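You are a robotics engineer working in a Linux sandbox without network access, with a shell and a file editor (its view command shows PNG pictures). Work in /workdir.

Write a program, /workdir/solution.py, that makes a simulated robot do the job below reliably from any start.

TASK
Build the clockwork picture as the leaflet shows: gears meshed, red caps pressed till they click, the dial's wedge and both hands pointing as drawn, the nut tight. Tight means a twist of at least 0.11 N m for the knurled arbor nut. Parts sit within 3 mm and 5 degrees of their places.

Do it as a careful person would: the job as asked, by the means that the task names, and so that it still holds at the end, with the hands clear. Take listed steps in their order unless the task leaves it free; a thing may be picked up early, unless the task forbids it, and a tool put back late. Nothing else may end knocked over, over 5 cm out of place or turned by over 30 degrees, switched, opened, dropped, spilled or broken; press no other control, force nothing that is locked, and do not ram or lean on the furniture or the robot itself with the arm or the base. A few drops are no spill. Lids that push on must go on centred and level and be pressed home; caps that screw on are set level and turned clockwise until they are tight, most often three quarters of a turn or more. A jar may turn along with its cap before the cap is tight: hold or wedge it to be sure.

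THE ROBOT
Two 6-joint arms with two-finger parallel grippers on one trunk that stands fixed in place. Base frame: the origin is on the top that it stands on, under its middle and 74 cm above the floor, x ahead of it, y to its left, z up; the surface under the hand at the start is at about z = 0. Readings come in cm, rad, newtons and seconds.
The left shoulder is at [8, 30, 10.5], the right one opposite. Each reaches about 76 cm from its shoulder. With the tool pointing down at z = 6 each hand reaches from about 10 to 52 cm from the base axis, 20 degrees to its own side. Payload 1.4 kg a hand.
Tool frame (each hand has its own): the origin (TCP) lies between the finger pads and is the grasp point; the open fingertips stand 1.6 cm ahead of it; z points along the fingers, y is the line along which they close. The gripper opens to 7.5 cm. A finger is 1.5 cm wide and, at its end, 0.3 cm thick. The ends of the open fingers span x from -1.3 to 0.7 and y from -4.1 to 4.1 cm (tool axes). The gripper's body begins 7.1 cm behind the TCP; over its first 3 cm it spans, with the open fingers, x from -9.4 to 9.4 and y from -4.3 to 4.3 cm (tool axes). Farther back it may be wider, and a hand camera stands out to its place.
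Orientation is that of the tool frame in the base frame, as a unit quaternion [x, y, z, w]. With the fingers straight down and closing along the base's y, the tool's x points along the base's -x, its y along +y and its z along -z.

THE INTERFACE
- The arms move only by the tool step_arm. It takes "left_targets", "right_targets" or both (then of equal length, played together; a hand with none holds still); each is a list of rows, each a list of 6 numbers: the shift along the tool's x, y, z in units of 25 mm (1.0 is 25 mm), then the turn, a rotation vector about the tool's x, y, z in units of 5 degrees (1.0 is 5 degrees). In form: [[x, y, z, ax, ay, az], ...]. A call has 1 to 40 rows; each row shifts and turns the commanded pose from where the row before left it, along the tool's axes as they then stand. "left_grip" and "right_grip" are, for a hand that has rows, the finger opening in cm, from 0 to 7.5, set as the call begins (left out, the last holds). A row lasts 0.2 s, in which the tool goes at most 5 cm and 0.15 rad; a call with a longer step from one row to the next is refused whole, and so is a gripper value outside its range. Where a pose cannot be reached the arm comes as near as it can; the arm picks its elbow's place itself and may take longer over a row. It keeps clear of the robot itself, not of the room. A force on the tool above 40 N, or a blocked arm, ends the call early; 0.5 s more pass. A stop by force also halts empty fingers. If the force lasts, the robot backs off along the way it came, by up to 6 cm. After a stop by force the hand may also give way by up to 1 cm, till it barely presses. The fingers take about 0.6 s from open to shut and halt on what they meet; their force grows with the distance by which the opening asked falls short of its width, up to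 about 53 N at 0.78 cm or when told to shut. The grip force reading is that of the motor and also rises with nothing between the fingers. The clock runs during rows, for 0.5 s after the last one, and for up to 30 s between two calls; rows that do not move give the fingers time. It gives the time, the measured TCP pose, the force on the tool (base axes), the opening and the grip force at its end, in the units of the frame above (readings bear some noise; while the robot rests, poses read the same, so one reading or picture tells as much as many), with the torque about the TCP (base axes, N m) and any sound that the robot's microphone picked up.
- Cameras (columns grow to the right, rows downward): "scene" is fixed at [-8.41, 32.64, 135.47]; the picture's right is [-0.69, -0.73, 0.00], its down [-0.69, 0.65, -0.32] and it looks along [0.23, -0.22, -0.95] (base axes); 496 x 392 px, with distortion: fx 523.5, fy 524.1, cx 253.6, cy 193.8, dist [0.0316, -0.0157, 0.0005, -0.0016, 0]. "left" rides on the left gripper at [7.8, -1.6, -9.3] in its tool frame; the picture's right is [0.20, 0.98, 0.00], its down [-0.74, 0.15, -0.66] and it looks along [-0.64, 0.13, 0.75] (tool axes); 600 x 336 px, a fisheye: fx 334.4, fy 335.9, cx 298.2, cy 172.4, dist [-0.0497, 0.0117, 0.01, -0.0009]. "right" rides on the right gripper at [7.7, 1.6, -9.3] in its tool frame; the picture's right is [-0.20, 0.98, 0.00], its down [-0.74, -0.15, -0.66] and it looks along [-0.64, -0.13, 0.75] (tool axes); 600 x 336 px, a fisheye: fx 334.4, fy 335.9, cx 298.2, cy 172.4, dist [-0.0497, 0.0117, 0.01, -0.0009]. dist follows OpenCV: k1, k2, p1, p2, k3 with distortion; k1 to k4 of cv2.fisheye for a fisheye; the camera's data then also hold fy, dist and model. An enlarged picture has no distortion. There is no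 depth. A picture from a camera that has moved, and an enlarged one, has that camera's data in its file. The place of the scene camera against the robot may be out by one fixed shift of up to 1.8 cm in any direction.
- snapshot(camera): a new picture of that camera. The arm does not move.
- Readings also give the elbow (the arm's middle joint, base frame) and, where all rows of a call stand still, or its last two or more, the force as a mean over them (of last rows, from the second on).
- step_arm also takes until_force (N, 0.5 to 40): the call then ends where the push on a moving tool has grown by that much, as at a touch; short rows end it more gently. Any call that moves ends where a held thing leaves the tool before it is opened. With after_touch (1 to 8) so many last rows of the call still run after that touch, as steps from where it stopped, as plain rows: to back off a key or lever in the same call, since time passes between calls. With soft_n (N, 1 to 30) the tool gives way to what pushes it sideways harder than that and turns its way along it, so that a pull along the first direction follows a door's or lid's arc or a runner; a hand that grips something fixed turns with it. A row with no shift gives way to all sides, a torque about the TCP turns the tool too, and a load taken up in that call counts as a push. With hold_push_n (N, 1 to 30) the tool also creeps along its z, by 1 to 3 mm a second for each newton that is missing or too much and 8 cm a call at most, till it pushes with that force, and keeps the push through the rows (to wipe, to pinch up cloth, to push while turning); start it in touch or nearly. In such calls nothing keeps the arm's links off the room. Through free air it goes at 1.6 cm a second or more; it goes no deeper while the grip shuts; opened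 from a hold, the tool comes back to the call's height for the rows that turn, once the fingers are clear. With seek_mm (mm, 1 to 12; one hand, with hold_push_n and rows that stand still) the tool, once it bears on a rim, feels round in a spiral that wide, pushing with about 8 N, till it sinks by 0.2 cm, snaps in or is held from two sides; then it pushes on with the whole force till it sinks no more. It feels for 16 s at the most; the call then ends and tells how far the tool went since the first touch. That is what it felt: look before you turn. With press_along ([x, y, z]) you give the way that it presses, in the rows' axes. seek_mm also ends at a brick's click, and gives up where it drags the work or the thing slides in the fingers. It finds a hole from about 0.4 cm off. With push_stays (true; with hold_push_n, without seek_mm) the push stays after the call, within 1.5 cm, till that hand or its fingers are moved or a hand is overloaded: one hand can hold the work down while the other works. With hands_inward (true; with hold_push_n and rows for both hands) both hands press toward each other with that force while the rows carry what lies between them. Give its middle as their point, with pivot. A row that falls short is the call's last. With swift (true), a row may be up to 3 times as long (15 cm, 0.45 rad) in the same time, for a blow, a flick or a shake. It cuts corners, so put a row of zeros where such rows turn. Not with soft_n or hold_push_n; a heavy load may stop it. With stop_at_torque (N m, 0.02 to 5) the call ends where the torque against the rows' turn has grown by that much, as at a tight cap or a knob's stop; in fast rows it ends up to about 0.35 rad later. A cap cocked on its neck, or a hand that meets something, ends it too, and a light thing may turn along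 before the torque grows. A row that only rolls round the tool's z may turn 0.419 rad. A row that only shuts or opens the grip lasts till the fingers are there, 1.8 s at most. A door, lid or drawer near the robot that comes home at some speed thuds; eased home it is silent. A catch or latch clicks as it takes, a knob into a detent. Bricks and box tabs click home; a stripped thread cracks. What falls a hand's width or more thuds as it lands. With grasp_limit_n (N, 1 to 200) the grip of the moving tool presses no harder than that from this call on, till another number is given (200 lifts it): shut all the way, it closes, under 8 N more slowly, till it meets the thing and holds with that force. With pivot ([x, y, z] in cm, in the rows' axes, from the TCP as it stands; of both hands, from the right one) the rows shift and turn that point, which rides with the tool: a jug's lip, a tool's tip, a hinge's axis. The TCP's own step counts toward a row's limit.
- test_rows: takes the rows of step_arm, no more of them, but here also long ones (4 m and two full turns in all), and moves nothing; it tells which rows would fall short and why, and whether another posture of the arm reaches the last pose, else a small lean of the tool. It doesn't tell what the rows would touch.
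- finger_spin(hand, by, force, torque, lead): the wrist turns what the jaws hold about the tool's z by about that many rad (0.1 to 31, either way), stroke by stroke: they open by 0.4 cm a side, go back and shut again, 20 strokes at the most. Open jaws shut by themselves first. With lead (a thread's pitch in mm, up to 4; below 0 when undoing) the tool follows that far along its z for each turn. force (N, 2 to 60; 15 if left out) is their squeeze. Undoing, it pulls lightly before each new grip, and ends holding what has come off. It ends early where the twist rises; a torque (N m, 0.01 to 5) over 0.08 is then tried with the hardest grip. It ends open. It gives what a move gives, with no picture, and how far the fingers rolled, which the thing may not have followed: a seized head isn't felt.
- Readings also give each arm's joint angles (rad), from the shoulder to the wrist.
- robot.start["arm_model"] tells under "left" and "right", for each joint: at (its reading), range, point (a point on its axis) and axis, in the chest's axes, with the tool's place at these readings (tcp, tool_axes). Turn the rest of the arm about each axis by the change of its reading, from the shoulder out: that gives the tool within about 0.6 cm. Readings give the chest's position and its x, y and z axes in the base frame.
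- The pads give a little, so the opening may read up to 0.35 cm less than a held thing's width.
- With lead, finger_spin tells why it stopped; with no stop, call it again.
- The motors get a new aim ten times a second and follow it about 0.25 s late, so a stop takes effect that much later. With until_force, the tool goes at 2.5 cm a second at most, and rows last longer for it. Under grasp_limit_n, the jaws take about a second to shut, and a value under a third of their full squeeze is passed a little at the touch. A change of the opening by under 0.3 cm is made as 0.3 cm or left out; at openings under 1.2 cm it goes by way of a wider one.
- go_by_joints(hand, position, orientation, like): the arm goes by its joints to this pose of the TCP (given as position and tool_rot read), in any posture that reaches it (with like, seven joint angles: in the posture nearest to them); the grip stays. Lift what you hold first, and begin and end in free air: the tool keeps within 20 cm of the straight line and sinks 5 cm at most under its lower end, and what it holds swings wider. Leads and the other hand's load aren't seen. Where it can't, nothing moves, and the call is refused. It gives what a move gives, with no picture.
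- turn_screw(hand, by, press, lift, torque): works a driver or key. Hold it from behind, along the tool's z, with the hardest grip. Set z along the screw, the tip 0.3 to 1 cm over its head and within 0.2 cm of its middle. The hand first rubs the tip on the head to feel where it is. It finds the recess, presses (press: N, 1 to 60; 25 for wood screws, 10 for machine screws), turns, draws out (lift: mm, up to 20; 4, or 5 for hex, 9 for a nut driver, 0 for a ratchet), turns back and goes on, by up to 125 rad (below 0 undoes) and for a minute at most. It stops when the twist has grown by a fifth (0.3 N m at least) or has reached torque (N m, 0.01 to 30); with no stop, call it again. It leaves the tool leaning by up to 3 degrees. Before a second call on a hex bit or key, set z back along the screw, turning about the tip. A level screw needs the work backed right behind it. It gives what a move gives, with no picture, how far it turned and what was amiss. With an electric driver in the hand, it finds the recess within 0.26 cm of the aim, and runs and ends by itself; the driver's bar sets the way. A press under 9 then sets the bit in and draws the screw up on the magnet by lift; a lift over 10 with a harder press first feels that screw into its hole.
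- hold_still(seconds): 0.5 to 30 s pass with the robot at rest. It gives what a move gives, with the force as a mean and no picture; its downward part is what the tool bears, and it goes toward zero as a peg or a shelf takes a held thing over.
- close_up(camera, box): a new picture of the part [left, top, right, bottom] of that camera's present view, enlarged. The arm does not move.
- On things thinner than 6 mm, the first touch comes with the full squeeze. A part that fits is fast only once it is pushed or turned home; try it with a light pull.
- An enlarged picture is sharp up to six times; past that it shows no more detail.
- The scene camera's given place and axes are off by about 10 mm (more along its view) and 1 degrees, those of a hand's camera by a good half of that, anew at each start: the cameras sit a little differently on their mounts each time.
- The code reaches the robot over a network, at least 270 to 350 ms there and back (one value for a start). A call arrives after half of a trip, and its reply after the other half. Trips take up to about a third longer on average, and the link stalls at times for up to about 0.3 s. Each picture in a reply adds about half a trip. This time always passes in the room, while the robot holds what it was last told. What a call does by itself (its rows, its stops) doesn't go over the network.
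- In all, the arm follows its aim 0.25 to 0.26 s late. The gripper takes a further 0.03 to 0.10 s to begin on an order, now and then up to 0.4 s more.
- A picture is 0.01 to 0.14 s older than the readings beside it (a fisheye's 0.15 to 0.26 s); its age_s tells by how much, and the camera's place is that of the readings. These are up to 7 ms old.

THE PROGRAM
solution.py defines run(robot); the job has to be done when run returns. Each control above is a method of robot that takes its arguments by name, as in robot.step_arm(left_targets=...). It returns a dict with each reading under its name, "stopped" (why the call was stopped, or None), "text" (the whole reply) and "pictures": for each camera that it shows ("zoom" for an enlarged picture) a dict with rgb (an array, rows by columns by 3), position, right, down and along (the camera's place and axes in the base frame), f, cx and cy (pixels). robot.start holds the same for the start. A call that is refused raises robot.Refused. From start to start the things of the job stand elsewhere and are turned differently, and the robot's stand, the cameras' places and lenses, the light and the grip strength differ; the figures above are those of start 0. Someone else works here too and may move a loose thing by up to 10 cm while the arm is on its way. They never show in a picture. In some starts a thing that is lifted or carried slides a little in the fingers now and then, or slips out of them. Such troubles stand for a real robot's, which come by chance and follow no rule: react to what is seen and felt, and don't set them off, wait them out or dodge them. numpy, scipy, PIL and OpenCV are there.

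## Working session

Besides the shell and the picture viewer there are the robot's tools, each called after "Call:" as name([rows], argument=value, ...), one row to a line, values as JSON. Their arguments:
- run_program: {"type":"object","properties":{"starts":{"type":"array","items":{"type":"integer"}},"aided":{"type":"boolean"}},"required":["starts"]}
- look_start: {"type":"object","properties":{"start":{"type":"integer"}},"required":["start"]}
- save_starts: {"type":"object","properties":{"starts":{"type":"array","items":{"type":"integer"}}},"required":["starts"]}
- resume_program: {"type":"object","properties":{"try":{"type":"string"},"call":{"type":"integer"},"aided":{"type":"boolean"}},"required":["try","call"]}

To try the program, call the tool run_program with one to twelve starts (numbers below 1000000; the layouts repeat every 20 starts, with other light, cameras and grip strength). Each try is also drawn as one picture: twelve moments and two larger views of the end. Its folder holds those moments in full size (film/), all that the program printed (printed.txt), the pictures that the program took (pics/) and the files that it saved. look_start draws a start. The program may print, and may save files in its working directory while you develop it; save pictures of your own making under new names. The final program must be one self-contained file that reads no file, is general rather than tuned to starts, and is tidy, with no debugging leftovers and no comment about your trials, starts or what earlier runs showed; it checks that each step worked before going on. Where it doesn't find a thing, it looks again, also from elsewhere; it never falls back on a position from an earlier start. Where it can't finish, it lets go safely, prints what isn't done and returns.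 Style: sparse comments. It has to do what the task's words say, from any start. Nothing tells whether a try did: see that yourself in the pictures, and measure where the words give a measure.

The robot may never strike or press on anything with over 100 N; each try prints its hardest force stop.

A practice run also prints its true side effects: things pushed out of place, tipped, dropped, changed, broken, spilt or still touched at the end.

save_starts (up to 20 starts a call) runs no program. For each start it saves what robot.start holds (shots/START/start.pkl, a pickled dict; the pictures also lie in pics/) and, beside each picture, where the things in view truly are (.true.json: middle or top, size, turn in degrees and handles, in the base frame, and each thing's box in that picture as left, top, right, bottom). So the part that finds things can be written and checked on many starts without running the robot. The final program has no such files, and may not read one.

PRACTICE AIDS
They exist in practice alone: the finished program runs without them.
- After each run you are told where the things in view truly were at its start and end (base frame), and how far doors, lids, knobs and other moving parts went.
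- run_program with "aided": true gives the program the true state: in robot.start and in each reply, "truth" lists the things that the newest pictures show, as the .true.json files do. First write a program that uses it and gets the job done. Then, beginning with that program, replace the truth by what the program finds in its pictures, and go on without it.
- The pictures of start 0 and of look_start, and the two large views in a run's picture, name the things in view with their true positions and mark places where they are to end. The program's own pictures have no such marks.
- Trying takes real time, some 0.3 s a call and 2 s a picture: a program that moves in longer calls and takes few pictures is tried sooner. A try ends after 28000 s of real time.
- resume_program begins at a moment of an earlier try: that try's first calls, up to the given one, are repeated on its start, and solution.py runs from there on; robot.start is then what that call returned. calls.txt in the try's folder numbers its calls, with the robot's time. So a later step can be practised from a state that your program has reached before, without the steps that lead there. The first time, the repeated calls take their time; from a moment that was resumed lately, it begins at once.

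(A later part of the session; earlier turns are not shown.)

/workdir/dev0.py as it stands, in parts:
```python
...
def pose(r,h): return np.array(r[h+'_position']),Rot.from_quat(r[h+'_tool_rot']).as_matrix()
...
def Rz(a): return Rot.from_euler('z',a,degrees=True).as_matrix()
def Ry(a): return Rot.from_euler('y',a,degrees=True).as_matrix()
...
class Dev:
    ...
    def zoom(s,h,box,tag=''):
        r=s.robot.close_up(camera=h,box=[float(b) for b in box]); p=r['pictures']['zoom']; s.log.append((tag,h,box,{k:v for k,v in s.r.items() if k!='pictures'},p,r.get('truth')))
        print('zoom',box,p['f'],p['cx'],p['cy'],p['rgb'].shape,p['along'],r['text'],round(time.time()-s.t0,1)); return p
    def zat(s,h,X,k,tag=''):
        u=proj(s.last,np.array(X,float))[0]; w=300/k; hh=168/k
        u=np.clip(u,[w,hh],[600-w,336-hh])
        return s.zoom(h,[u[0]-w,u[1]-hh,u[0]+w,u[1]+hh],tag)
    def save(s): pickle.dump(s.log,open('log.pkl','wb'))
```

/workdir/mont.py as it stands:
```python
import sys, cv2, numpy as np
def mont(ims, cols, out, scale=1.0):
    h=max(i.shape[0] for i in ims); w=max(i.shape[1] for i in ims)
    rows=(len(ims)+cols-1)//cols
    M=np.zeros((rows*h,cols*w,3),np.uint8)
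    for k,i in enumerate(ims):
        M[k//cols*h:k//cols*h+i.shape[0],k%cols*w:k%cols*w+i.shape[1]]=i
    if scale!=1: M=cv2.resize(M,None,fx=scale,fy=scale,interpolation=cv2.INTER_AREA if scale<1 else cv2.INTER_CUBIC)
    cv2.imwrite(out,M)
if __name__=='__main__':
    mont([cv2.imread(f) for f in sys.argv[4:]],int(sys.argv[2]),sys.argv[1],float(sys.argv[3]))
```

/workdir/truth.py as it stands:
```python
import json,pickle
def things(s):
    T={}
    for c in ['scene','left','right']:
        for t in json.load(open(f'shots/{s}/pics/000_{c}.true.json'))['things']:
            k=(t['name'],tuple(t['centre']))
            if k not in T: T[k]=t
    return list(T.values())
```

View /workdir/v/a.png

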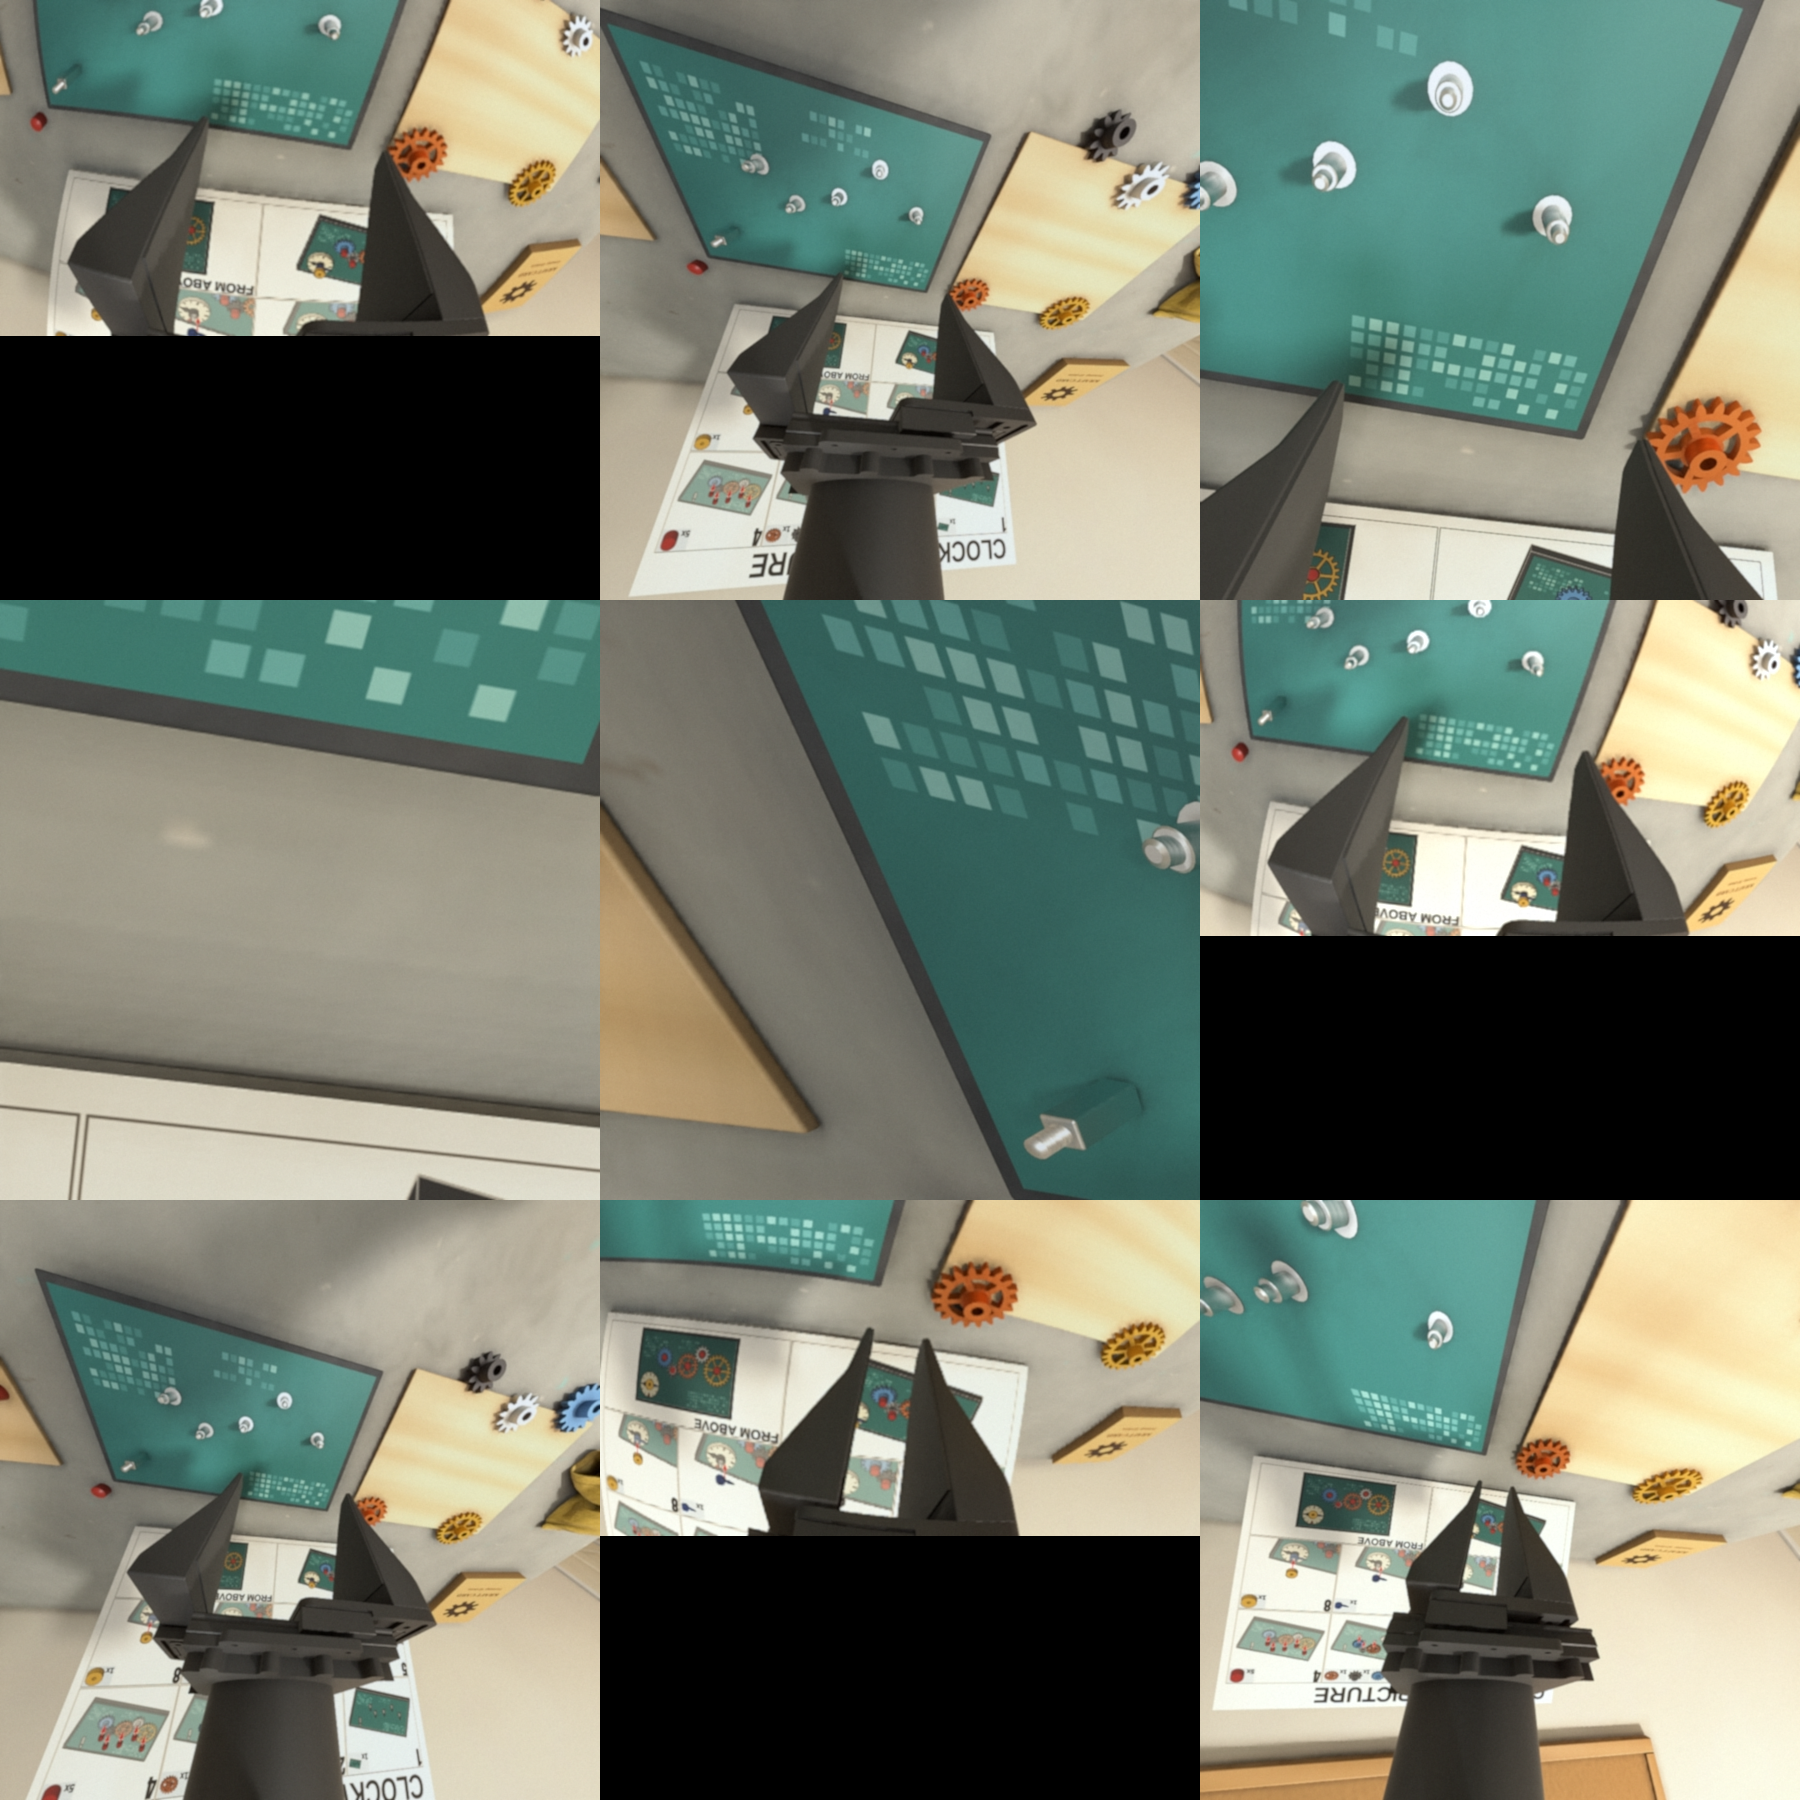

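```bash
cd /workdir; cat > kin.py <<'E'
import numpy as np
from scipy.spatial.transform import Rotation as Rot
def rotv(v):
    a=np.linalg.norm(v)
    if a<1e-12: return np.eye(3)
    k=np.array([[0,-v[2],v[1]],[v[2],0,-v[0]],[-v[1],v[0],0]])/a
    return np.eye(3)+np.sin(a)*k+(1-np.cos(a))*k@k
def logr(R): return Rot.from_matrix(R).as_rotvec()
class Kin:
    def __init__(s,start,h):
        m=start['arm_model'][h]; idx=[0,1,3,4,5,6]; c=np.array(start['chest position'])
        s.at=np.array(m['at'])[idx]; s.lim=np.array(m['range'])[idx]; s.pt=np.array(m['point'])[idx]+c
        s.ax=np.array(m['axis'])[idx]; s.ax/=np.linalg.norm(s.ax,axis=1)[:,None]
        s.tcp=np.array(m['tcp'])+c; s.R=Rot.from_matrix(np.array(m['tool_axes']).T).as_matrix(); s.base=s.pt[0,:2]
    def fk(s,q,jac=False):
        R=np.eye(3);t=np.zeros(3);P=[];A=[]
        for i in range(6):
            P.append(R@s.pt[i]+t);A.append(R@s.ax[i])
            Q=rotv(s.ax[i]*(q[i]-s.at[i])); t=t+R@(s.pt[i]-Q@s.pt[i]); R=R@Q
        p=R@s.tcp+t
        if jac:
            A=np.array(A);P=np.array(P)
            return p,R@s.R,np.vstack([np.cross(A,p-P).T,A.T]),P
        return p,R@s.R
    def ik(s,p,R,q=None):
        if q is None:
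            q=s.at.copy(); az=np.arctan2(p[1]-s.base[1],p[0]-s.base[0]); q[0]+=az*s.ax[0,2]
            yaw=np.arctan2(-R[0,1],R[1,1]); q[5]+=((yaw-az+np.pi)%(2*np.pi)-np.pi)*np.sign(s.ax[5,2])
        q=q.copy()
        for it in range(40):
            a,B,J,_=s.fk(q,True); e=np.r_[p-a,20*logr(R@B.T)]; J[3:]*=20
            if e@e<1e-4: return q
            d=np.linalg.solve(J.T@J+0.3*np.eye(6),J.T@e); q+=d*min(1,0.4/np.abs(d).max())
        return None
    def margin(s,q): return -9 if q is None else np.minimum(q-s.lim[:,0],s.lim[:,1]-q).min()
E
python3 - <<'E'
import pickle
from kin import *
from dev0 import D,Rz,Ry
st=pickle.load(open('shots/8/start.pkl','rb'))
K=Kin(st,'left')
L=pickle.load(open('runs/005_start8/log.pkl','rb'))
for tag,h,box,r,p,tr in L:
    if box is None:
        K=Kin(st,h); q=np.array(r[h+'_joint angles'])[[0,1,3,4,5,6]]
        a,B=K.fk(q); print(h,q,a.round(2),r[h+'_position'],np.degrees(logr(B@Rot.from_quat(r[h+'_tool_rot']).as_matrix().T)).round(2))
K=Kin(st,'left')
for z in (3,5,8,11):
  for tilt in (0,10,20,30):
    out=[]
    for roll in (0,45,90,112):
        ok=[r for r in np.arange(6,66,1.0) if K.margin(K.ik(np.array([6+r,30,z]),Rz(roll)@Ry(-tilt)@D))>0.03]
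        out.append((min(ok),max(ok)) if ok else None)
    print(z,tilt,[tuple(map(int,o)) if o else None for o in out])
E
```

```text
left [0.483 0.459 1.239 1.438 1.564 0.48 ] [35.99 11.83 12.98] [35.97, 11.86, 13.01] [-0.03  0.02  0.06]
left [0.508 0.52  1.183 1.525 1.525 0.504] [34.55 10.78 12.64] [34.54, 10.81, 12.62] [-0.01 -0.13  0.01]
left [0.342 0.169 1.737 0.929 1.679 0.332] [38.95 18.64  9.92] [39.01, 18.62, 9.91] [-0.02  0.05  0.16]
right [0.536 0.668 1.114 1.367 1.564 0.531] [38.84 -7.79  7.98] [38.85, -7.74, 7.95] [ 0.   -0.01 -0.06]
3 0 [(6, 45), (6, 47), (6, 50), (6, 51)]
3 10 [(6, 50), (6, 50), (6, 50), (6, 49)]
3 20 [(6, 54), (6, 53), (6, 49), (28, 46)]
3 30 [(6, 59), (6, 56), (11, 49), None]
5 0 [(6, 44), (6, 45), (6, 48), (6, 50)]
5 10 [(6, 49), (6, 49), (6, 48), (6, 48)]
5 20 [(6, 54), (6, 52), (6, 48), (28, 44)]
5 30 [(6, 58), (7, 56), (11, 47), None]
8 0 [(6, 42), (6, 43), (6, 46), (7, 48)]
8 10 [(6, 48), (6, 48), (7, 46), (9, 45)]
8 20 [(6, 53), (6, 51), (9, 46), (28, 41)]
8 30 [(6, 57), (8, 54), (11, 45), None]
11 0 [(6, 39), (7, 40), (9, 43), (11, 45)]
11 10 [(6, 46), (6, 45), (10, 43), (13, 41)]
11 20 [(6, 51), (7, 49), (12, 42), (28, 35)]
11 30 [(6, 56), (9, 53), (15, 41), None]
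```

```bash
cd /workdir; python3 - <<'E'
from truth import *
import numpy as np
ax=np.array([[-9.5,-.3],[-5.3,-3.2],[-1.7,-.6],[2.2,.8],[4.9,-1.6],[9,4.7]])
for s in range(20):
    T=things(s); t=[t for t in T if 'slate' in t['name']][0]; a=np.radians(t['yaw'])
    P=ax@np.array([[np.cos(a),np.sin(a)],[-np.sin(a),np.cos(a)]])+t['centre'][:2]
    print(s,t['centre'][:2],t['yaw'],'L',np.linalg.norm(P-[6,30],axis=1).round(0),'R',np.linalg.norm(P-[6,-30],axis=1).round(0), 'maxx',P[:,0].max().round(0),[ (t['centre'],t['yaw']) for t in T if 'leaf' in t['name']])
E
python3 mont.py v/b.png 4 1 $(for i in 12 13 14 15 16 17 18 19; do echo shots/$i/pics/000_scene.png; done)
```

```text
0 [29.1, 0.2] -87.0 L [30. 32. 36. 40. 41. 48.] R [46. 40. 39. 37. 33. 35.] maxx 34.0 []
1 [26.1, 14.4] 170.0 L [34. 29. 27. 24. 20. 21.] R [52. 53. 50. 47. 49. 43.] maxx 36.0 []
2 [31.5, -0.6] 169.0 L [47. 42. 41. 39. 35. 37.] R [45. 44. 40. 37. 38. 31.] maxx 41.0 []
3 [24.2, 14.4] -88.0 L [19. 18. 22. 26. 27. 34.] R [57. 52. 49. 46. 43. 42.] maxx 29.0 [([49.7, 16.3, 13.3], -87.0)]
4 [29.6, 10.4] -97.0 L [26. 25. 29. 33. 32. 40.] R [56. 51. 48. 45. 42. 41.] maxx 33.0 []
5 [26.6, 0.8] -173.0 L [41. 36. 36. 35. 32. 37.] R [44. 43. 39. 35. 35. 28.] maxx 36.0 []
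6 [21.5, 5.0] 2.0 L [26. 30. 29. 30. 33. 31.] R [35. 33. 37. 40. 39. 47.] maxx 30.0 [([48.6, -7.1, 13.3], -91.0)]
7 [34.8, 16.2] -90.0 L [29. 27. 31. 34. 33. 41.] R [63. 58. 56. 53. 49. 50.] maxx 40.0 []
8 [34.5, 5.0] -90.0 L [32. 32. 36. 40. 40. 48.] R [53. 48. 46. 44. 40. 42.] maxx 39.0 []
9 [31.5, 6.5] -175.0 L [41. 36. 35. 34. 30. 34.] R [51. 50. 46. 43. 43. 35.] maxx 41.0 []
10 [31.4, 12.8] 6.0 L [24. 29. 30. 32. 36. 36.] R [44. 44. 48. 52. 52. 59.] maxx 40.0 []
11 [34.5, 5.0] -90.0 L [32. 32. 36. 40. 40. 48.] R [53. 48. 46. 44. 40. 42.] maxx 39.0 []
12 [34.2, 6.2] -93.0 L [32. 31. 35. 39. 39. 46.] R [54. 49. 47. 45. 41. 42.] maxx 38.0 []
13 [32.2, 1.7] -17.0 L [31. 36. 37. 40. 44. 45.] R [38. 36. 40. 43. 42. 49.] maxx 42.0 []
14 [35.0, 16.3] -92.0 L [29. 27. 31. 34. 33. 40.] R [63. 58. 56. 53. 50. 50.] maxx 39.0 []
15 [35.3, 6.7] -89.0 L [32. 32. 36. 39. 40. 47.] R [54. 49. 48. 46. 42. 44.] maxx 40.0 []
16 [29.5, 0.0] -90.0 L [31. 32. 36. 40. 41. 48.] R [46. 41. 39. 37. 33. 35.] maxx 34.0 []
17 [31.3, 9.5] -87.0 L [27. 27. 31. 35. 35. 42.] R [55. 50. 48. 46. 42. 43.] maxx 36.0 []
18 [30.8, 10.4] -92.0 L [27. 26. 30. 34. 34. 41.] R [56. 51. 49. 46. 42. 43.] maxx 35.0 []
19 [26.1, 4.7] 3.0 L [28. 32. 32. 33. 37. 35.] R [36. 35. 39. 42. 42. 49.] maxx 35.0 []
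```

View /workdir/v/b.png

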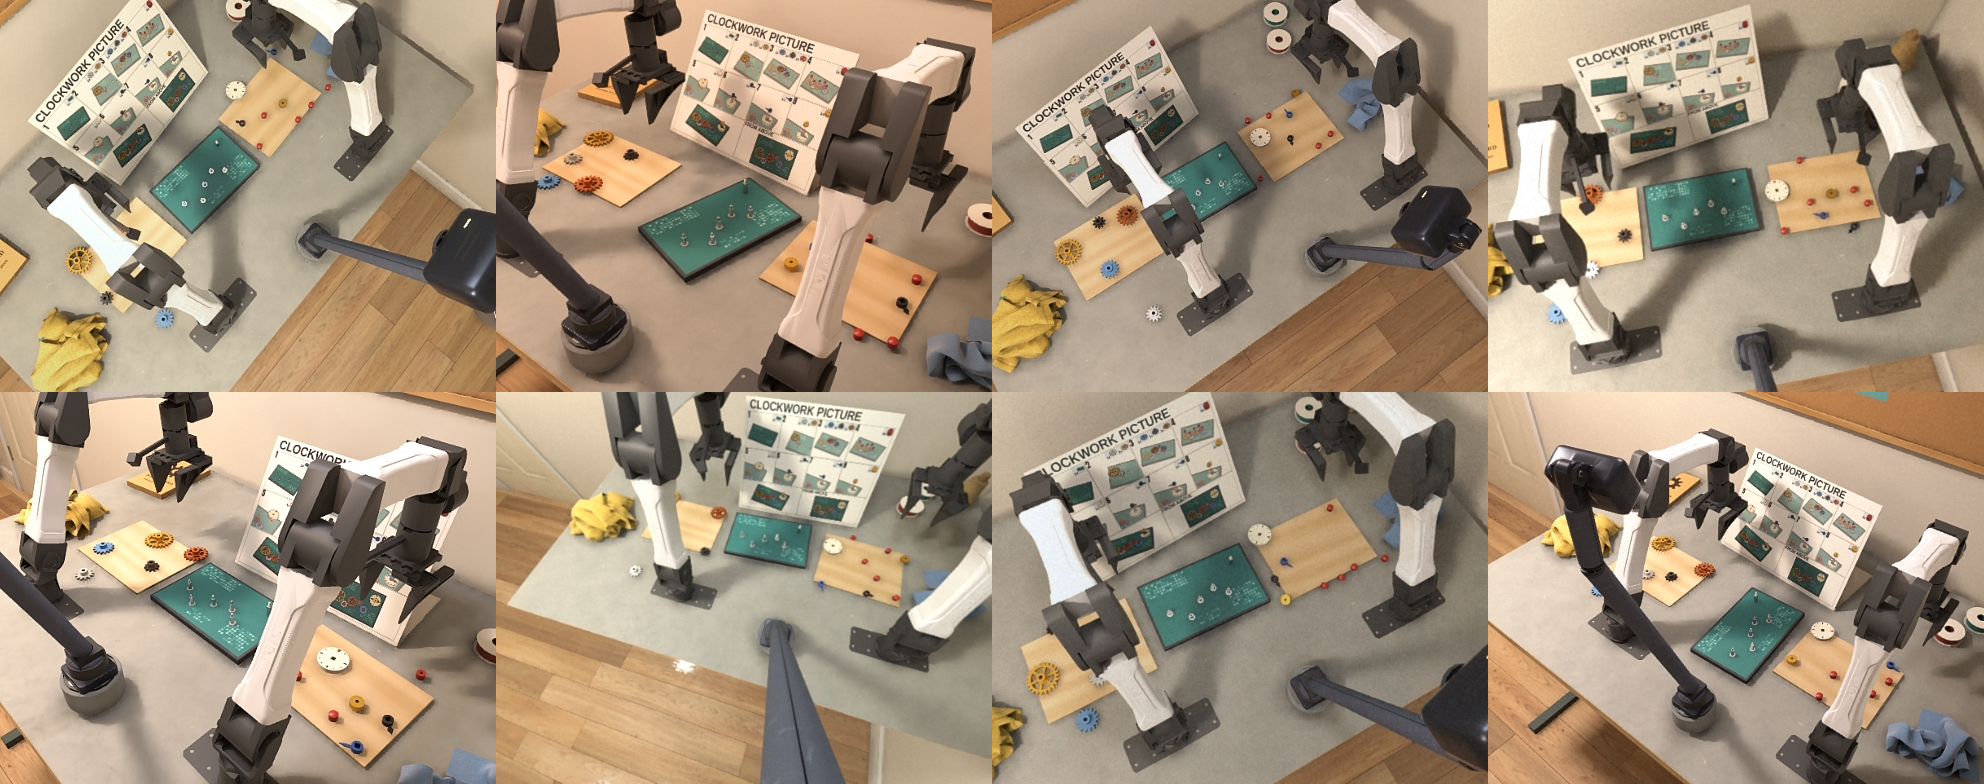

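```bash
cd /workdir; cat >> dev0.py <<'E'
from kin import *
class Dev2(Dev):
    def __init__(s,robot):
        Dev.__init__(s,robot); s.K={h:Kin(robot.start,h) for h in('left','right')}
    def go(s,h,p,R,grip=None,**kw):
        s.cmd[h]=pose(s.r,h)
        m=s.K[h].margin(s.K[h].ik(np.array(p,float),R))
        if m<0.01: print('UNREACH',p,m)
        return Dev.go(s,h,p,R,grip,**kw)
    def ori(s,h,p,roll=0,tilt=0):
        b=s.K[h].base; return Rz(np.degrees(np.arctan2(p[1]-b[1],p[0]-b[0]))+roll)@Ry(-tilt)@D
    def cam(s,h):
        st=s.robot.start; p0,R0=pose(st,h); c=dict(st['pictures'][h]); p,R=pose(s.r,h); Q=R@R0.T
        c['position']=p+Q@(c['position']-p0)
        for k in('right','down','along'): c[k]=Q@c[k]
        return c
    def zq(s,h,X,k,tag=''):
        s.last=s.cam(h); return s.zat(h,X,k,tag)
E
cat > solution.py <<'E'
import sys; sys.path.insert(0,'/workdir')
from dev0 import *
from truth import things
def centre(p,X):
    pass
def run(robot):
    d=Dev2(robot)
    sl=[t for t in robot.start['truth'] if 'slate' in t['name']][0]['centre']
    s={34.5:8,29.6:4,26.6:5}[sl[0]]
    T=things(s)
    def view(h,X,roll,tilt,up,ks,tag,back=0):
        X=np.array(X,float); R=d.ori(h,X,roll,tilt)
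        p=X-R@np.array([-back,0,up])+0
        cur=pose(d.r,h)[0]
        if np.linalg.norm((cur-p)[:2])>6:
            d.go(h,[cur[0],cur[1],9],pose(d.r,h)[1]); d.go(h,[p[0],p[1],max(p[2],9)],R)
        d.go(h,p,R)
        for k in ks:
            if k==1: d.zoom(h,[0,0,600,336],tag)
            else: d.zq(h,X,k,tag)
    if s==8:
        for t in T:
            if 'gear wheel' in t['name'] and 'board' not in t['name']:
                view('left',t['centre'],0,0,5,[1,18/t['size'][0]*0.9],t['name'],back=1)
        ax=np.array([[-9.5,-.3],[-5.3,-3.2],[-1.7,-.6],[2.2,.8],[4.9,-1.6],[9,4.7]])
        P=np.c_[34.5+ax[:,1],5-ax[:,0],[3]*6]
        view('left',P[0],0,0,5,[1,2,5],'ax0',back=2)
        view('left',P[0],0,25,5,[1,2,5],'ax0',back=2)
        view('left',P[1],-60,0,5,[1,2,5],'ax1',back=2)
        view('left',P[2],60,0,5,[1,2,5],'ax2',back=2)
        view('left',P[4],0,10,5,[1,2,5],'ax4',back=2)
        view('left',P[5],0,20,5,[1,2,5],'ax5',back=2)
        view('left',P[2],0,5,12,[1,1.5],'slate',back=0)
        d.go('left',[30,32,14],D)
        view('right',P[5],0,10,5,[1,2,5],'ax5',back=2)
        view('right',P[4],70,0,5,[1,2],'ax4',back=2)
    if s==4:
        for t in T:
            if 'gear wheel' in t['name'] and 'board' not in t['name']:
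                view('left',t['centre'],0,25,5,[1,18/t['size'][0]*0.9],t['name'],back=2)
        for t in T:
            if 'hand' in t['name'] or 'nut' in t['name'] or 'dial' in t['name'] or ('cap' in t['name'] and t['centre'][0] in(16.8,30.8)):
                view('right',t['centre'],0,0,5,[1,2.6 if 'dial' in t['name'] else 5],t['name'],back=1)
    if s==5:
        for t in T:
            if 'hand' in t['name'] or 'nut' in t['name'] or 'dial' in t['name'] or ('cap' in t['name'] and t['centre'][0] in(36.7,40.2)):
                view('right',t['centre'],0,25,5,[1,2.6 if 'dial' in t['name'] else 5],t['name'],back=2)
    d.save()
E
```

```text
(no output)
```

Call:
run_program(starts=[8,4,5], aided=true)

```text
start 8: the program crashed; ended at 0 s after 0 calls; force stops 0; side effects: none; picture: runs/006_start8/film.png
truly, at the start (base frame, cm): painted slate with axles middle [34.5, 5.0, 2.6], turned -90.0 degrees; brass gear wheel middle [43.2, 42.0, 1.4], turned 177.0 degrees; silver gear wheel middle [26.3, 35.5, 1.4], turned -19.0 degrees; copper gear wheel middle [42.7, 24.8, 1.4], turned 148.0 degrees; black gear wheel middle [23.8, 29.0, 1.1], turned -124.0 degrees; blue gear wheel middle [24.1, 43.0, 1.2], turned 121.0 degrees; clock dial middle [42.7, -24.4, 1.1], turned -58.0 degrees; black hour hand middle [27.9, -16.5, 1.1], turned 4.0 degrees; blue minute hand middle [35.5, -30.2, 1.1], turned -166.0 degrees; red axle cap middle [45.3, -11.0, 0.7], turned 158.0 degrees; red axle cap middle [36.6, -36.8, 1.3], turned 4.0 degrees; red axle cap middle [30.0, -31.6, 1.3], turned 82.0 degrees; red axle cap middle [31.7, -21.2, 1.3], turned -152.0 degrees; red axle cap middle [35.2, -16.1, 1.3], turned -68.0 degrees; knurled arbor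 nut middle [28.0, -38.3, 1.2], turned -117.0 degrees; gear wheel board middle [34.5, 34.5, 0.3], turned -90.0 degrees
truly, at the end (base frame, cm): painted slate with axles middle [34.5, 5.0, 2.6], turned -90.0 degrees; brass gear wheel middle [43.2, 42.0, 1.4], turned 177.0 degrees; silver gear wheel middle [26.3, 35.5, 1.4], turned -19.0 degrees; copper gear wheel middle [42.7, 24.8, 1.4], turned 148.0 degrees; black gear wheel middle [23.8, 29.0, 1.1], turned -124.0 degrees; blue gear wheel middle [24.1, 43.0, 1.2], turned 121.0 degrees; clock dial middle [42.7, -24.4, 1.1], turned -58.0 degrees; black hour hand middle [27.9, -16.5, 1.1], turned 4.0 degrees; blue minute hand middle [35.5, -30.2, 1.1], turned -166.0 degrees; red axle cap middle [45.3, -11.0, 0.7], turned 158.0 degrees; red axle cap middle [36.6, -36.8, 1.3], turned 4.0 degrees; red axle cap middle [30.0, -31.6, 1.3], turned 82.0 degrees; red axle cap middle [31.7, -21.2, 1.3], turned -152.0 degrees; red axle cap middle [35.2, -16.1, 1.3], turned -68.0 degrees; knurled arbor nut middle [28.0, -38.3, 1.2], turned -117.0 degrees; gear wheel board middle [34.5, 34.5, 0.3], turned -90.0 degrees
Traceback (most recent call last):
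  File "solution.py", line 10, in run
    T=things(s)
  File "/workdir/truth.py", line 5, in things
    for t in json.load(open(f'shots/{s}/pics/000_{c}.true.json'))['things']:
                       ~~~~^^^^^^^^^^^^^^^^^^^^^^^^^^^^^^^^^^^^^
FileNotFoundError: [Errno 2] No such file or directory: 'shots/8/pics/000_scene.true.json'

start 4: the program crashed; ended at 0 s after 0 calls; force stops 0; side effects: none; picture: runs/006_start4/film.png
truly, at the start (base frame, cm): painted slate with axles middle [29.6, 10.4, 2.6], turned -97.0 degrees; brass gear wheel middle [35.3, 44.9, 1.4], turned 29.0 degrees; silver gear wheel middle [16.4, 45.7, 0.8], turned 64.0 degrees; copper gear wheel middle [29.1, 31.5, 1.4], turned -104.0 degrees; black gear wheel middle [37.8, 35.4, 1.4], turned 180.0 degrees; blue gear wheel middle [25.8, 40.6, 1.4], turned 4.0 degrees; clock dial middle [38.7, -30.9, 0.9], turned 27.0 degrees; black hour hand middle [26.7, -22.2, 1.1], turned -1.0 degrees; blue minute hand middle [19.0, -20.3, 1.1], turned 170.0 degrees; red axle cap middle [25.6, -29.6, 1.3], turned -102.0 degrees; red axle cap middle [28.0, -8.3, 1.3], turned 126.0 degrees; red axle cap middle [19.2, -33.8, 0.7], turned -21.0 degrees; red axle cap middle [16.8, -10.3, 0.7], turned -84.0 degrees; red axle cap middle [30.8, -18.0, 1.3], turned -17.0 degrees; knurled arbor nut middle [37.6, -10.3, 1.2], turned -158.0 degrees; gear wheel board middle [29.5, 39.5, 0.3], turned -90.0 degrees
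truly, at the end (base frame, cm): painted slate with axles middle [29.6, 10.4, 2.6], turned -97.0 degrees; brass gear wheel middle [35.3, 44.9, 1.4], turned 29.0 degrees; silver gear wheel middle [16.4, 45.7, 0.8], turned 64.0 degrees; copper gear wheel middle [29.1, 31.5, 1.4], turned -104.0 degrees; black gear wheel middle [37.8, 35.4, 1.4], turned 180.0 degrees; blue gear wheel middle [25.8, 40.6, 1.4], turned 4.0 degrees; clock dial middle [38.7, -30.9, 0.9], turned 27.0 degrees; black hour hand middle [26.7, -22.2, 1.1], turned -1.0 degrees; blue minute hand middle [19.0, -20.3, 1.1], turned 170.0 degrees; red axle cap middle [25.6, -29.6, 1.3], turned -102.0 degrees; red axle cap middle [28.0, -8.3, 1.3], turned 126.0 degrees; red axle cap middle [19.2, -33.8, 0.7], turned -21.0 degrees; red axle cap middle [16.8, -10.3, 0.7], turned -84.0 degrees; red axle cap middle [30.8, -18.0, 1.3], turned -17.0 degrees; knurled arbor nut middle [37.6, -10.3, 1.2], turned -158.0 degrees; gear wheel board middle [29.5, 39.5, 0.3], turned -90.0 degrees
Traceback (most recent call last):
  File "solution.py", line 10, in run
    T=things(s)
  File "/workdir/truth.py", line 5, in things
    for t in json.load(open(f'shots/{s}/pics/000_{c}.true.json'))['things']:
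                       ~~~~^^^^^^^^^^^^^^^^^^^^^^^^^^^^^^^^^^^^^
FileNotFoundError: [Errno 2] No such file or directory: 'shots/4/pics/000_scene.true.json'

start 5: the program crashed; ended at 0 s after 0 calls; force stops 0; side effects: none; picture: runs/006_start5/film.png
truly, at the start (base frame, cm): painted slate with axles middle [26.6, 0.8, 2.6], turned -173.0 degrees; brass gear wheel middle [45.5, 41.6, 1.2], turned -142.0 degrees; silver gear wheel middle [21.4, 38.2, 0.8], turned 74.0 degrees; copper gear wheel middle [31.4, 21.6, 1.3], turned 15.0 degrees; black gear wheel middle [36.1, 47.7, 1.2], turned -34.0 degrees; blue gear wheel middle [29.5, 34.0, 1.4], turned -178.0 degrees; clock dial middle [35.9, -16.1, 1.1], turned 59.0 degrees; black hour hand middle [28.7, -28.6, 1.1], turned 165.0 degrees; blue minute hand middle [39.7, -24.3, 1.1], turned 49.0 degrees; red axle cap middle [24.3, -16.1, 1.0], turned -141.0 degrees; red axle cap middle [44.8, -24.3, 0.7], turned -106.0 degrees; red axle cap middle [40.2, -35.3, 1.3], turned 55.0 degrees; red axle cap middle [45.2, -14.4, 0.7], turned -97.0 degrees; red axle cap middle [36.7, -40.8, 0.8], turned -13.0 degrees; knurled arbor nut middle [33.0, -32.9, 1.2], turned -144.0 degrees; clock parts board middle [34.5, -24.5, 0.3], turned -90.0 degrees
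truly, at the end (base frame, cm): painted slate with axles middle [26.6, 0.8, 2.6], turned -173.0 degrees; brass gear wheel middle [45.5, 41.6, 1.2], turned -142.0 degrees; silver gear wheel middle [21.4, 38.2, 0.8], turned 74.0 degrees; copper gear wheel middle [31.4, 21.6, 1.3], turned 15.0 degrees; black gear wheel middle [36.1, 47.7, 1.2], turned -34.0 degrees; blue gear wheel middle [29.5, 34.0, 1.4], turned -178.0 degrees; clock dial middle [35.9, -16.1, 1.1], turned 59.0 degrees; black hour hand middle [28.7, -28.6, 1.1], turned 165.0 degrees; blue minute hand middle [39.7, -24.3, 1.1], turned 49.0 degrees; red axle cap middle [24.3, -16.1, 1.0], turned -141.0 degrees; red axle cap middle [44.8, -24.3, 0.7], turned -106.0 degrees; red axle cap middle [40.2, -35.3, 1.3], turned 55.0 degrees; red axle cap middle [45.2, -14.4, 0.7], turned -97.0 degrees; red axle cap middle [36.7, -40.8, 0.8], turned -13.0 degrees; knurled arbor nut middle [33.0, -32.9, 1.2], turned -144.0 degrees; clock parts board middle [34.5, -24.5, 0.3], turned -90.0 degrees
Traceback (most recent call last):
  File "solution.py", line 10, in run
    T=things(s)
  File "/workdir/truth.py", line 5, in things
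    for t in json.load(open(f'shots/{s}/pics/000_{c}.true.json'))['things']:
                       ~~~~^^^^^^^^^^^^^^^^^^^^^^^^^^^^^^^^^^^^^
FileNotFoundError: [Errno 2] No such file or directory: 'shots/5/pics/000_scene.true.json'
```

```bash
cd /workdir; for r in runs/00[678]*; do echo $r; stat -c '%y' $r/solution.py $r/film.png; tail -n1 $r/printed.txt | cut -c1-200; grep -c UNREACH $r/printed.txt; done
```

```text
runs/006_start4
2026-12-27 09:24:10.673223223 +0000
1970-01-01 00:00:00.000000000 +0000
FileNotFoundError: [Errno 2] No such file or directory: 'shots/4/pics/000_scene.true.json'
0
runs/006_start5
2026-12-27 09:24:09.735109971 +0000
1970-01-01 00:00:00.000000000 +0000
FileNotFoundError: [Errno 2] No such file or directory: 'shots/5/pics/000_scene.true.json'
0
runs/006_start8
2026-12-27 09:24:11.679988737 +0000
1970-01-01 00:00:00.000000000 +0000
FileNotFoundError: [Errno 2] No such file or directory: 'shots/8/pics/000_scene.true.json'
0
```

```bash
cd /workdir; sed -i "s#f'shots/#f'/workdir/shots/#" truth.py; sed -i "s/^def run(robot):/def run(robot):\n    sys.stdout=open('log.txt','w',buffering=1)/" solution.py
```

```text
(no output)
```

Call:
run_program(starts=[8,4,5], aided=true)

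```text
start 8: the program ran to its end; ended at 86 s after 70 calls; force stops 0; side effects: none; picture: runs/007_start8/film.png
truly, at the start (base frame, cm): painted slate with axles middle [34.5, 5.0, 2.6], turned -90.0 degrees; brass gear wheel middle [43.2, 42.0, 1.4], turned 177.0 degrees; silver gear wheel middle [26.3, 35.5, 1.4], turned -19.0 degrees; copper gear wheel middle [42.7, 24.8, 1.4], turned 148.0 degrees; black gear wheel middle [23.8, 29.0, 1.1], turned -124.0 degrees; blue gear wheel middle [24.1, 43.0, 1.2], turned 121.0 degrees; clock dial middle [42.7, -24.4, 1.1], turned -58.0 degrees; black hour hand middle [27.9, -16.5, 1.1], turned 4.0 degrees; blue minute hand middle [35.5, -30.2, 1.1], turned -166.0 degrees; red axle cap middle [45.3, -11.0, 0.7], turned 158.0 degrees; red axle cap middle [36.6, -36.8, 1.3], turned 4.0 degrees; red axle cap middle [30.0, -31.6, 1.3], turned 82.0 degrees; red axle cap middle [31.7, -21.2, 1.3], turned -152.0 degrees; red axle cap middle [35.2, -16.1, 1.3], turned -68.0 degrees; knurled arbor nut middle [28.0, -38.3, 1.2], turned -117.0 degrees; gear wheel board middle [34.5, 34.5, 0.3], turned -90.0 degrees
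truly, at the end (base frame, cm): painted slate with axles middle [34.5, 5.0, 2.6], turned -90.0 degrees; brass gear wheel middle [43.2, 42.0, 1.4], turned 177.0 degrees; silver gear wheel middle [26.3, 35.5, 1.4], turned -19.0 degrees; copper gear wheel middle [42.7, 24.8, 1.4], turned 148.0 degrees; black gear wheel middle [23.8, 29.0, 1.1], turned -124.0 degrees; blue gear wheel middle [24.1, 43.0, 1.2], turned 121.0 degrees; clock dial middle [42.7, -24.4, 1.1], turned -58.0 degrees; black hour hand middle [27.9, -16.5, 1.1], turned 4.0 degrees; blue minute hand middle [35.5, -30.2, 1.1], turned -166.0 degrees; red axle cap middle [45.3, -11.0, 0.7], turned 158.0 degrees; red axle cap middle [36.6, -36.8, 1.3], turned 4.0 degrees; red axle cap middle [30.0, -31.6, 1.3], turned 82.0 degrees; red axle cap middle [31.7, -21.2, 1.3], turned -152.0 degrees; red axle cap middle [35.2, -16.1, 1.3], turned -68.0 degrees; knurled arbor nut middle [28.0, -38.3, 1.2], turned -117.0 degrees; gear wheel board middle [34.5, 34.5, 0.3], turned -90.0 degrees

start 4: the program ran to its end; ended at 56 s after 53 calls; force stops 0; side effects: none; picture: runs/007_start4/film.png
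truly, at the start (base frame, cm): painted slate with axles middle [29.6, 10.4, 2.6], turned -97.0 degrees; brass gear wheel middle [35.3, 44.9, 1.4], turned 29.0 degrees; silver gear wheel middle [16.4, 45.7, 0.8], turned 64.0 degrees; copper gear wheel middle [29.1, 31.5, 1.4], turned -104.0 degrees; black gear wheel middle [37.8, 35.4, 1.4], turned 180.0 degrees; blue gear wheel middle [25.8, 40.6, 1.4], turned 4.0 degrees; clock dial middle [38.7, -30.9, 0.9], turned 27.0 degrees; black hour hand middle [26.7, -22.2, 1.1], turned -1.0 degrees; blue minute hand middle [19.0, -20.3, 1.1], turned 170.0 degrees; red axle cap middle [25.6, -29.6, 1.3], turned -102.0 degrees; red axle cap middle [28.0, -8.3, 1.3], turned 126.0 degrees; red axle cap middle [19.2, -33.8, 0.7], turned -21.0 degrees; red axle cap middle [16.8, -10.3, 0.7], turned -84.0 degrees; red axle cap middle [30.8, -18.0, 1.3], turned -17.0 degrees; knurled arbor nut middle [37.6, -10.3, 1.2], turned -158.0 degrees; gear wheel board middle [29.5, 39.5, 0.3], turned -90.0 degrees
truly, at the end (base frame, cm): painted slate with axles middle [29.6, 10.4, 2.6], turned -97.0 degrees; brass gear wheel middle [35.3, 44.9, 1.4], turned 29.0 degrees; silver gear wheel middle [16.4, 45.7, 0.8], turned 64.0 degrees; copper gear wheel middle [29.1, 31.5, 1.4], turned -104.0 degrees; black gear wheel middle [37.8, 35.4, 1.4], turned 180.0 degrees; blue gear wheel middle [25.8, 40.6, 1.4], turned 4.0 degrees; clock dial middle [38.7, -30.9, 0.9], turned 27.0 degrees; black hour hand middle [26.7, -22.2, 1.1], turned -1.0 degrees; red axle cap middle [25.6, -29.6, 1.3], turned -102.0 degrees; red axle cap middle [28.0, -8.3, 1.3], turned 126.0 degrees; red axle cap middle [19.2, -33.8, 0.7], turned -21.0 degrees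; red axle cap middle [16.8, -10.3, 0.7], turned -84.0 degrees; red axle cap middle [30.8, -18.0, 1.3], turned -17.0 degrees; knurled arbor nut middle [37.6, -10.3, 1.2], turned -158.0 degrees; gear wheel board middle [29.5, 39.5, 0.3], turned -90.0 degrees; clock parts board middle [28.5, -19.0, 0.3], turned -93.0 degrees

start 5: the program ran to its end; ended at 30 s after 28 calls; force stops 0; side effects: none; picture: runs/007_start5/film.png
truly, at the start (base frame, cm): painted slate with axles middle [26.6, 0.8, 2.6], turned -173.0 degrees; brass gear wheel middle [45.5, 41.6, 1.2], turned -142.0 degrees; silver gear wheel middle [21.4, 38.2, 0.8], turned 74.0 degrees; copper gear wheel middle [31.4, 21.6, 1.3], turned 15.0 degrees; black gear wheel middle [36.1, 47.7, 1.2], turned -34.0 degrees; blue gear wheel middle [29.5, 34.0, 1.4], turned -178.0 degrees; clock dial middle [35.9, -16.1, 1.1], turned 59.0 degrees; black hour hand middle [28.7, -28.6, 1.1], turned 165.0 degrees; blue minute hand middle [39.7, -24.3, 1.1], turned 49.0 degrees; red axle cap middle [24.3, -16.1, 1.0], turned -141.0 degrees; red axle cap middle [44.8, -24.3, 0.7], turned -106.0 degrees; red axle cap middle [40.2, -35.3, 1.3], turned 55.0 degrees; red axle cap middle [45.2, -14.4, 0.7], turned -97.0 degrees; red axle cap middle [36.7, -40.8, 0.8], turned -13.0 degrees; knurled arbor nut middle [33.0, -32.9, 1.2], turned -144.0 degrees; clock parts board middle [34.5, -24.5, 0.3], turned -90.0 degrees
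truly, at the end (base frame, cm): painted slate with axles middle [26.6, 0.8, 2.6], turned -173.0 degrees; brass gear wheel middle [45.5, 41.6, 1.2], turned -142.0 degrees; silver gear wheel middle [21.4, 38.2, 0.8], turned 74.0 degrees; copper gear wheel middle [31.4, 21.6, 1.3], turned 15.0 degrees; black gear wheel middle [36.1, 47.7, 1.2], turned -34.0 degrees; blue gear wheel middle [29.5, 34.0, 1.4], turned -178.0 degrees; clock dial middle [35.9, -16.1, 1.1], turned 59.0 degrees; black hour hand middle [28.7, -28.6, 1.1], turned 165.0 degrees; blue minute hand middle [39.7, -24.3, 1.1], turned 49.0 degrees; red axle cap middle [24.3, -16.1, 1.0], turned -141.0 degrees; red axle cap middle [44.8, -24.3, 0.7], turned -106.0 degrees; red axle cap middle [40.2, -35.3, 1.3], turned 55.0 degrees; red axle cap middle [45.2, -14.4, 0.7], turned -97.0 degrees; red axle cap middle [36.7, -40.8, 0.8], turned -13.0 degrees; knurled arbor nut middle [33.0, -32.9, 1.2], turned -144.0 degrees; clock parts board middle [34.5, -24.5, 0.3], turned -90.0 degrees
```

```bash
cd /workdir; for r in runs/007*; do echo $r; stat -c '%y' $r/solution.py $r/log.pkl; tail -n1 $r/log.txt | cut -c1-200; grep UNREACH $r/log.txt; done
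```

```text
runs/007_start4
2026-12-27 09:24:57.519804922 +0000
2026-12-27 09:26:42.436674803 +0000
zoom [np.float64(242.76593259059098), np.float64(87.6785199292176), np.float64(362.765932590591), np.float64(154.8785199292176)] 1610.2 276.1 553.1 (600, 600, 3) [ 0.6139  0.2269 -0.756 ] 4.82 times; 
runs/007_start5
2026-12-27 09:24:56.856838582 +0000
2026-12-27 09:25:53.420677004 +0000
zoom [np.float64(250.26549862820235), np.float64(102.67174884505164), np.float64(370.26549862820235), np.float64(169.87174884505163)] 1620.0 237.9 480.0 (600, 600, 3) [ 0.8814 -0.2311 -0.4119] 4.84 ti
runs/007_start8
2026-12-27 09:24:59.029371167 +0000
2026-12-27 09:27:38.512672285 +0000
zoom [np.float64(156.68473820764564), np.float64(52.22516916249481), np.float64(456.68473820764564), np.float64(220.2251691624948)] 581.9 279.8 374.9 (600, 600, 3) [-0.1854  0.6286 -0.7554] 1.74 times
```

```bash
cd /workdir; cat > lg.py <<'E'
import pickle,sys,cv2
from mont import mont
def load(r): return pickle.load(open(f'/workdir/runs/{r}/log.pkl','rb'))
def bgr(p): return p['rgb'][...,::-1].copy()
E
python3 - <<'E'
from lg import *
for r in ('007_start8','007_start4','007_start5'):
    L=load(r); print(r,[(i,l[0][:10],round(l[4]['f'])) for i,l in enumerate(L)])
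L=load('007_start8'); M=load('007_start4')
mont([bgr(l[4]) for l in L[:10] if l[4]['f']>200]+[bgr(l[4]) for l in M[:10] if l[4]['f']>200],4,'v/a.png',0.83)
mont([bgr(l[4]) for l in L[10:] if l[4]['f']>1200][:6],3,'v/b.png')
E
```

```text
007_start8 [(0, 'brass gear', 192), (1, 'brass gear', 675), (2, 'silver gea', 192), (3, 'silver gea', 1255), (4, 'copper gea', 192), (5, 'copper gea', 839), (6, 'black gear', 192), (7, 'black gear', 1486), (8, 'blue gear ', 192), (9, 'blue gear ', 1008), (10, 'ax0', 192), (11, 'ax0', 582), (12, 'ax0', 1622), (13, 'ax0', 192), (14, 'ax0', 584), (15, 'ax0', 1624), (16, 'ax1', 192), (17, 'ax1', 580), (18, 'ax1', 1620), (19, 'ax2', 192), (20, 'ax2', 581), (21, 'ax2', 1622), (22, 'ax4', 192), (23, 'ax4', 581), (24, 'ax4', 1622), (25, 'ax5', 192), (26, 'ax5', 581), (27, 'ax5', 1622), (28, 'slate', 192), (29, 'slate', 378), (30, 'ax5', 192), (31, 'ax5', 579), (32, 'ax5', 1620), (33, 'ax4', 192), (34, 'ax4', 582)]
007_start4 [(0, 'brass gear', 192), (1, 'brass gear', 683), (2, 'silver gea', 192), (3, 'silver gea', 1074), (4, 'copper gea', 192), (5, 'copper gea', 463), (6, 'black gear', 192), (7, 'black gear', 1492), (8, 'blue gear ', 192), (9, 'blue gear ', 968), (10, 'clock dial', 192), (11, 'clock dial', 787), (12, 'black hour', 192), (13, 'black hour', 1606), (14, 'blue minut', 192), (15, 'blue minut', 1608), (16, 'red axle c', 192), (17, 'red axle c', 1604), (18, 'red axle c', 192), (19, 'red axle c', 1606), (20, 'knurled ar', 192), (21, 'knurled ar', 1610)]
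007_start5 [(0, 'clock dial', 192), (1, 'clock dial', 796), (2, 'black hour', 192), (3, 'black hour', 1558), (4, 'blue minut', 192), (5, 'blue minut', 1618), (6, 'red axle c', 192), (7, 'red axle c', 1618), (8, 'red axle c', 192), (9, 'red axle c', 1624), (10, 'knurled ar', 192), (11, 'knurled ar', 1620)]
```

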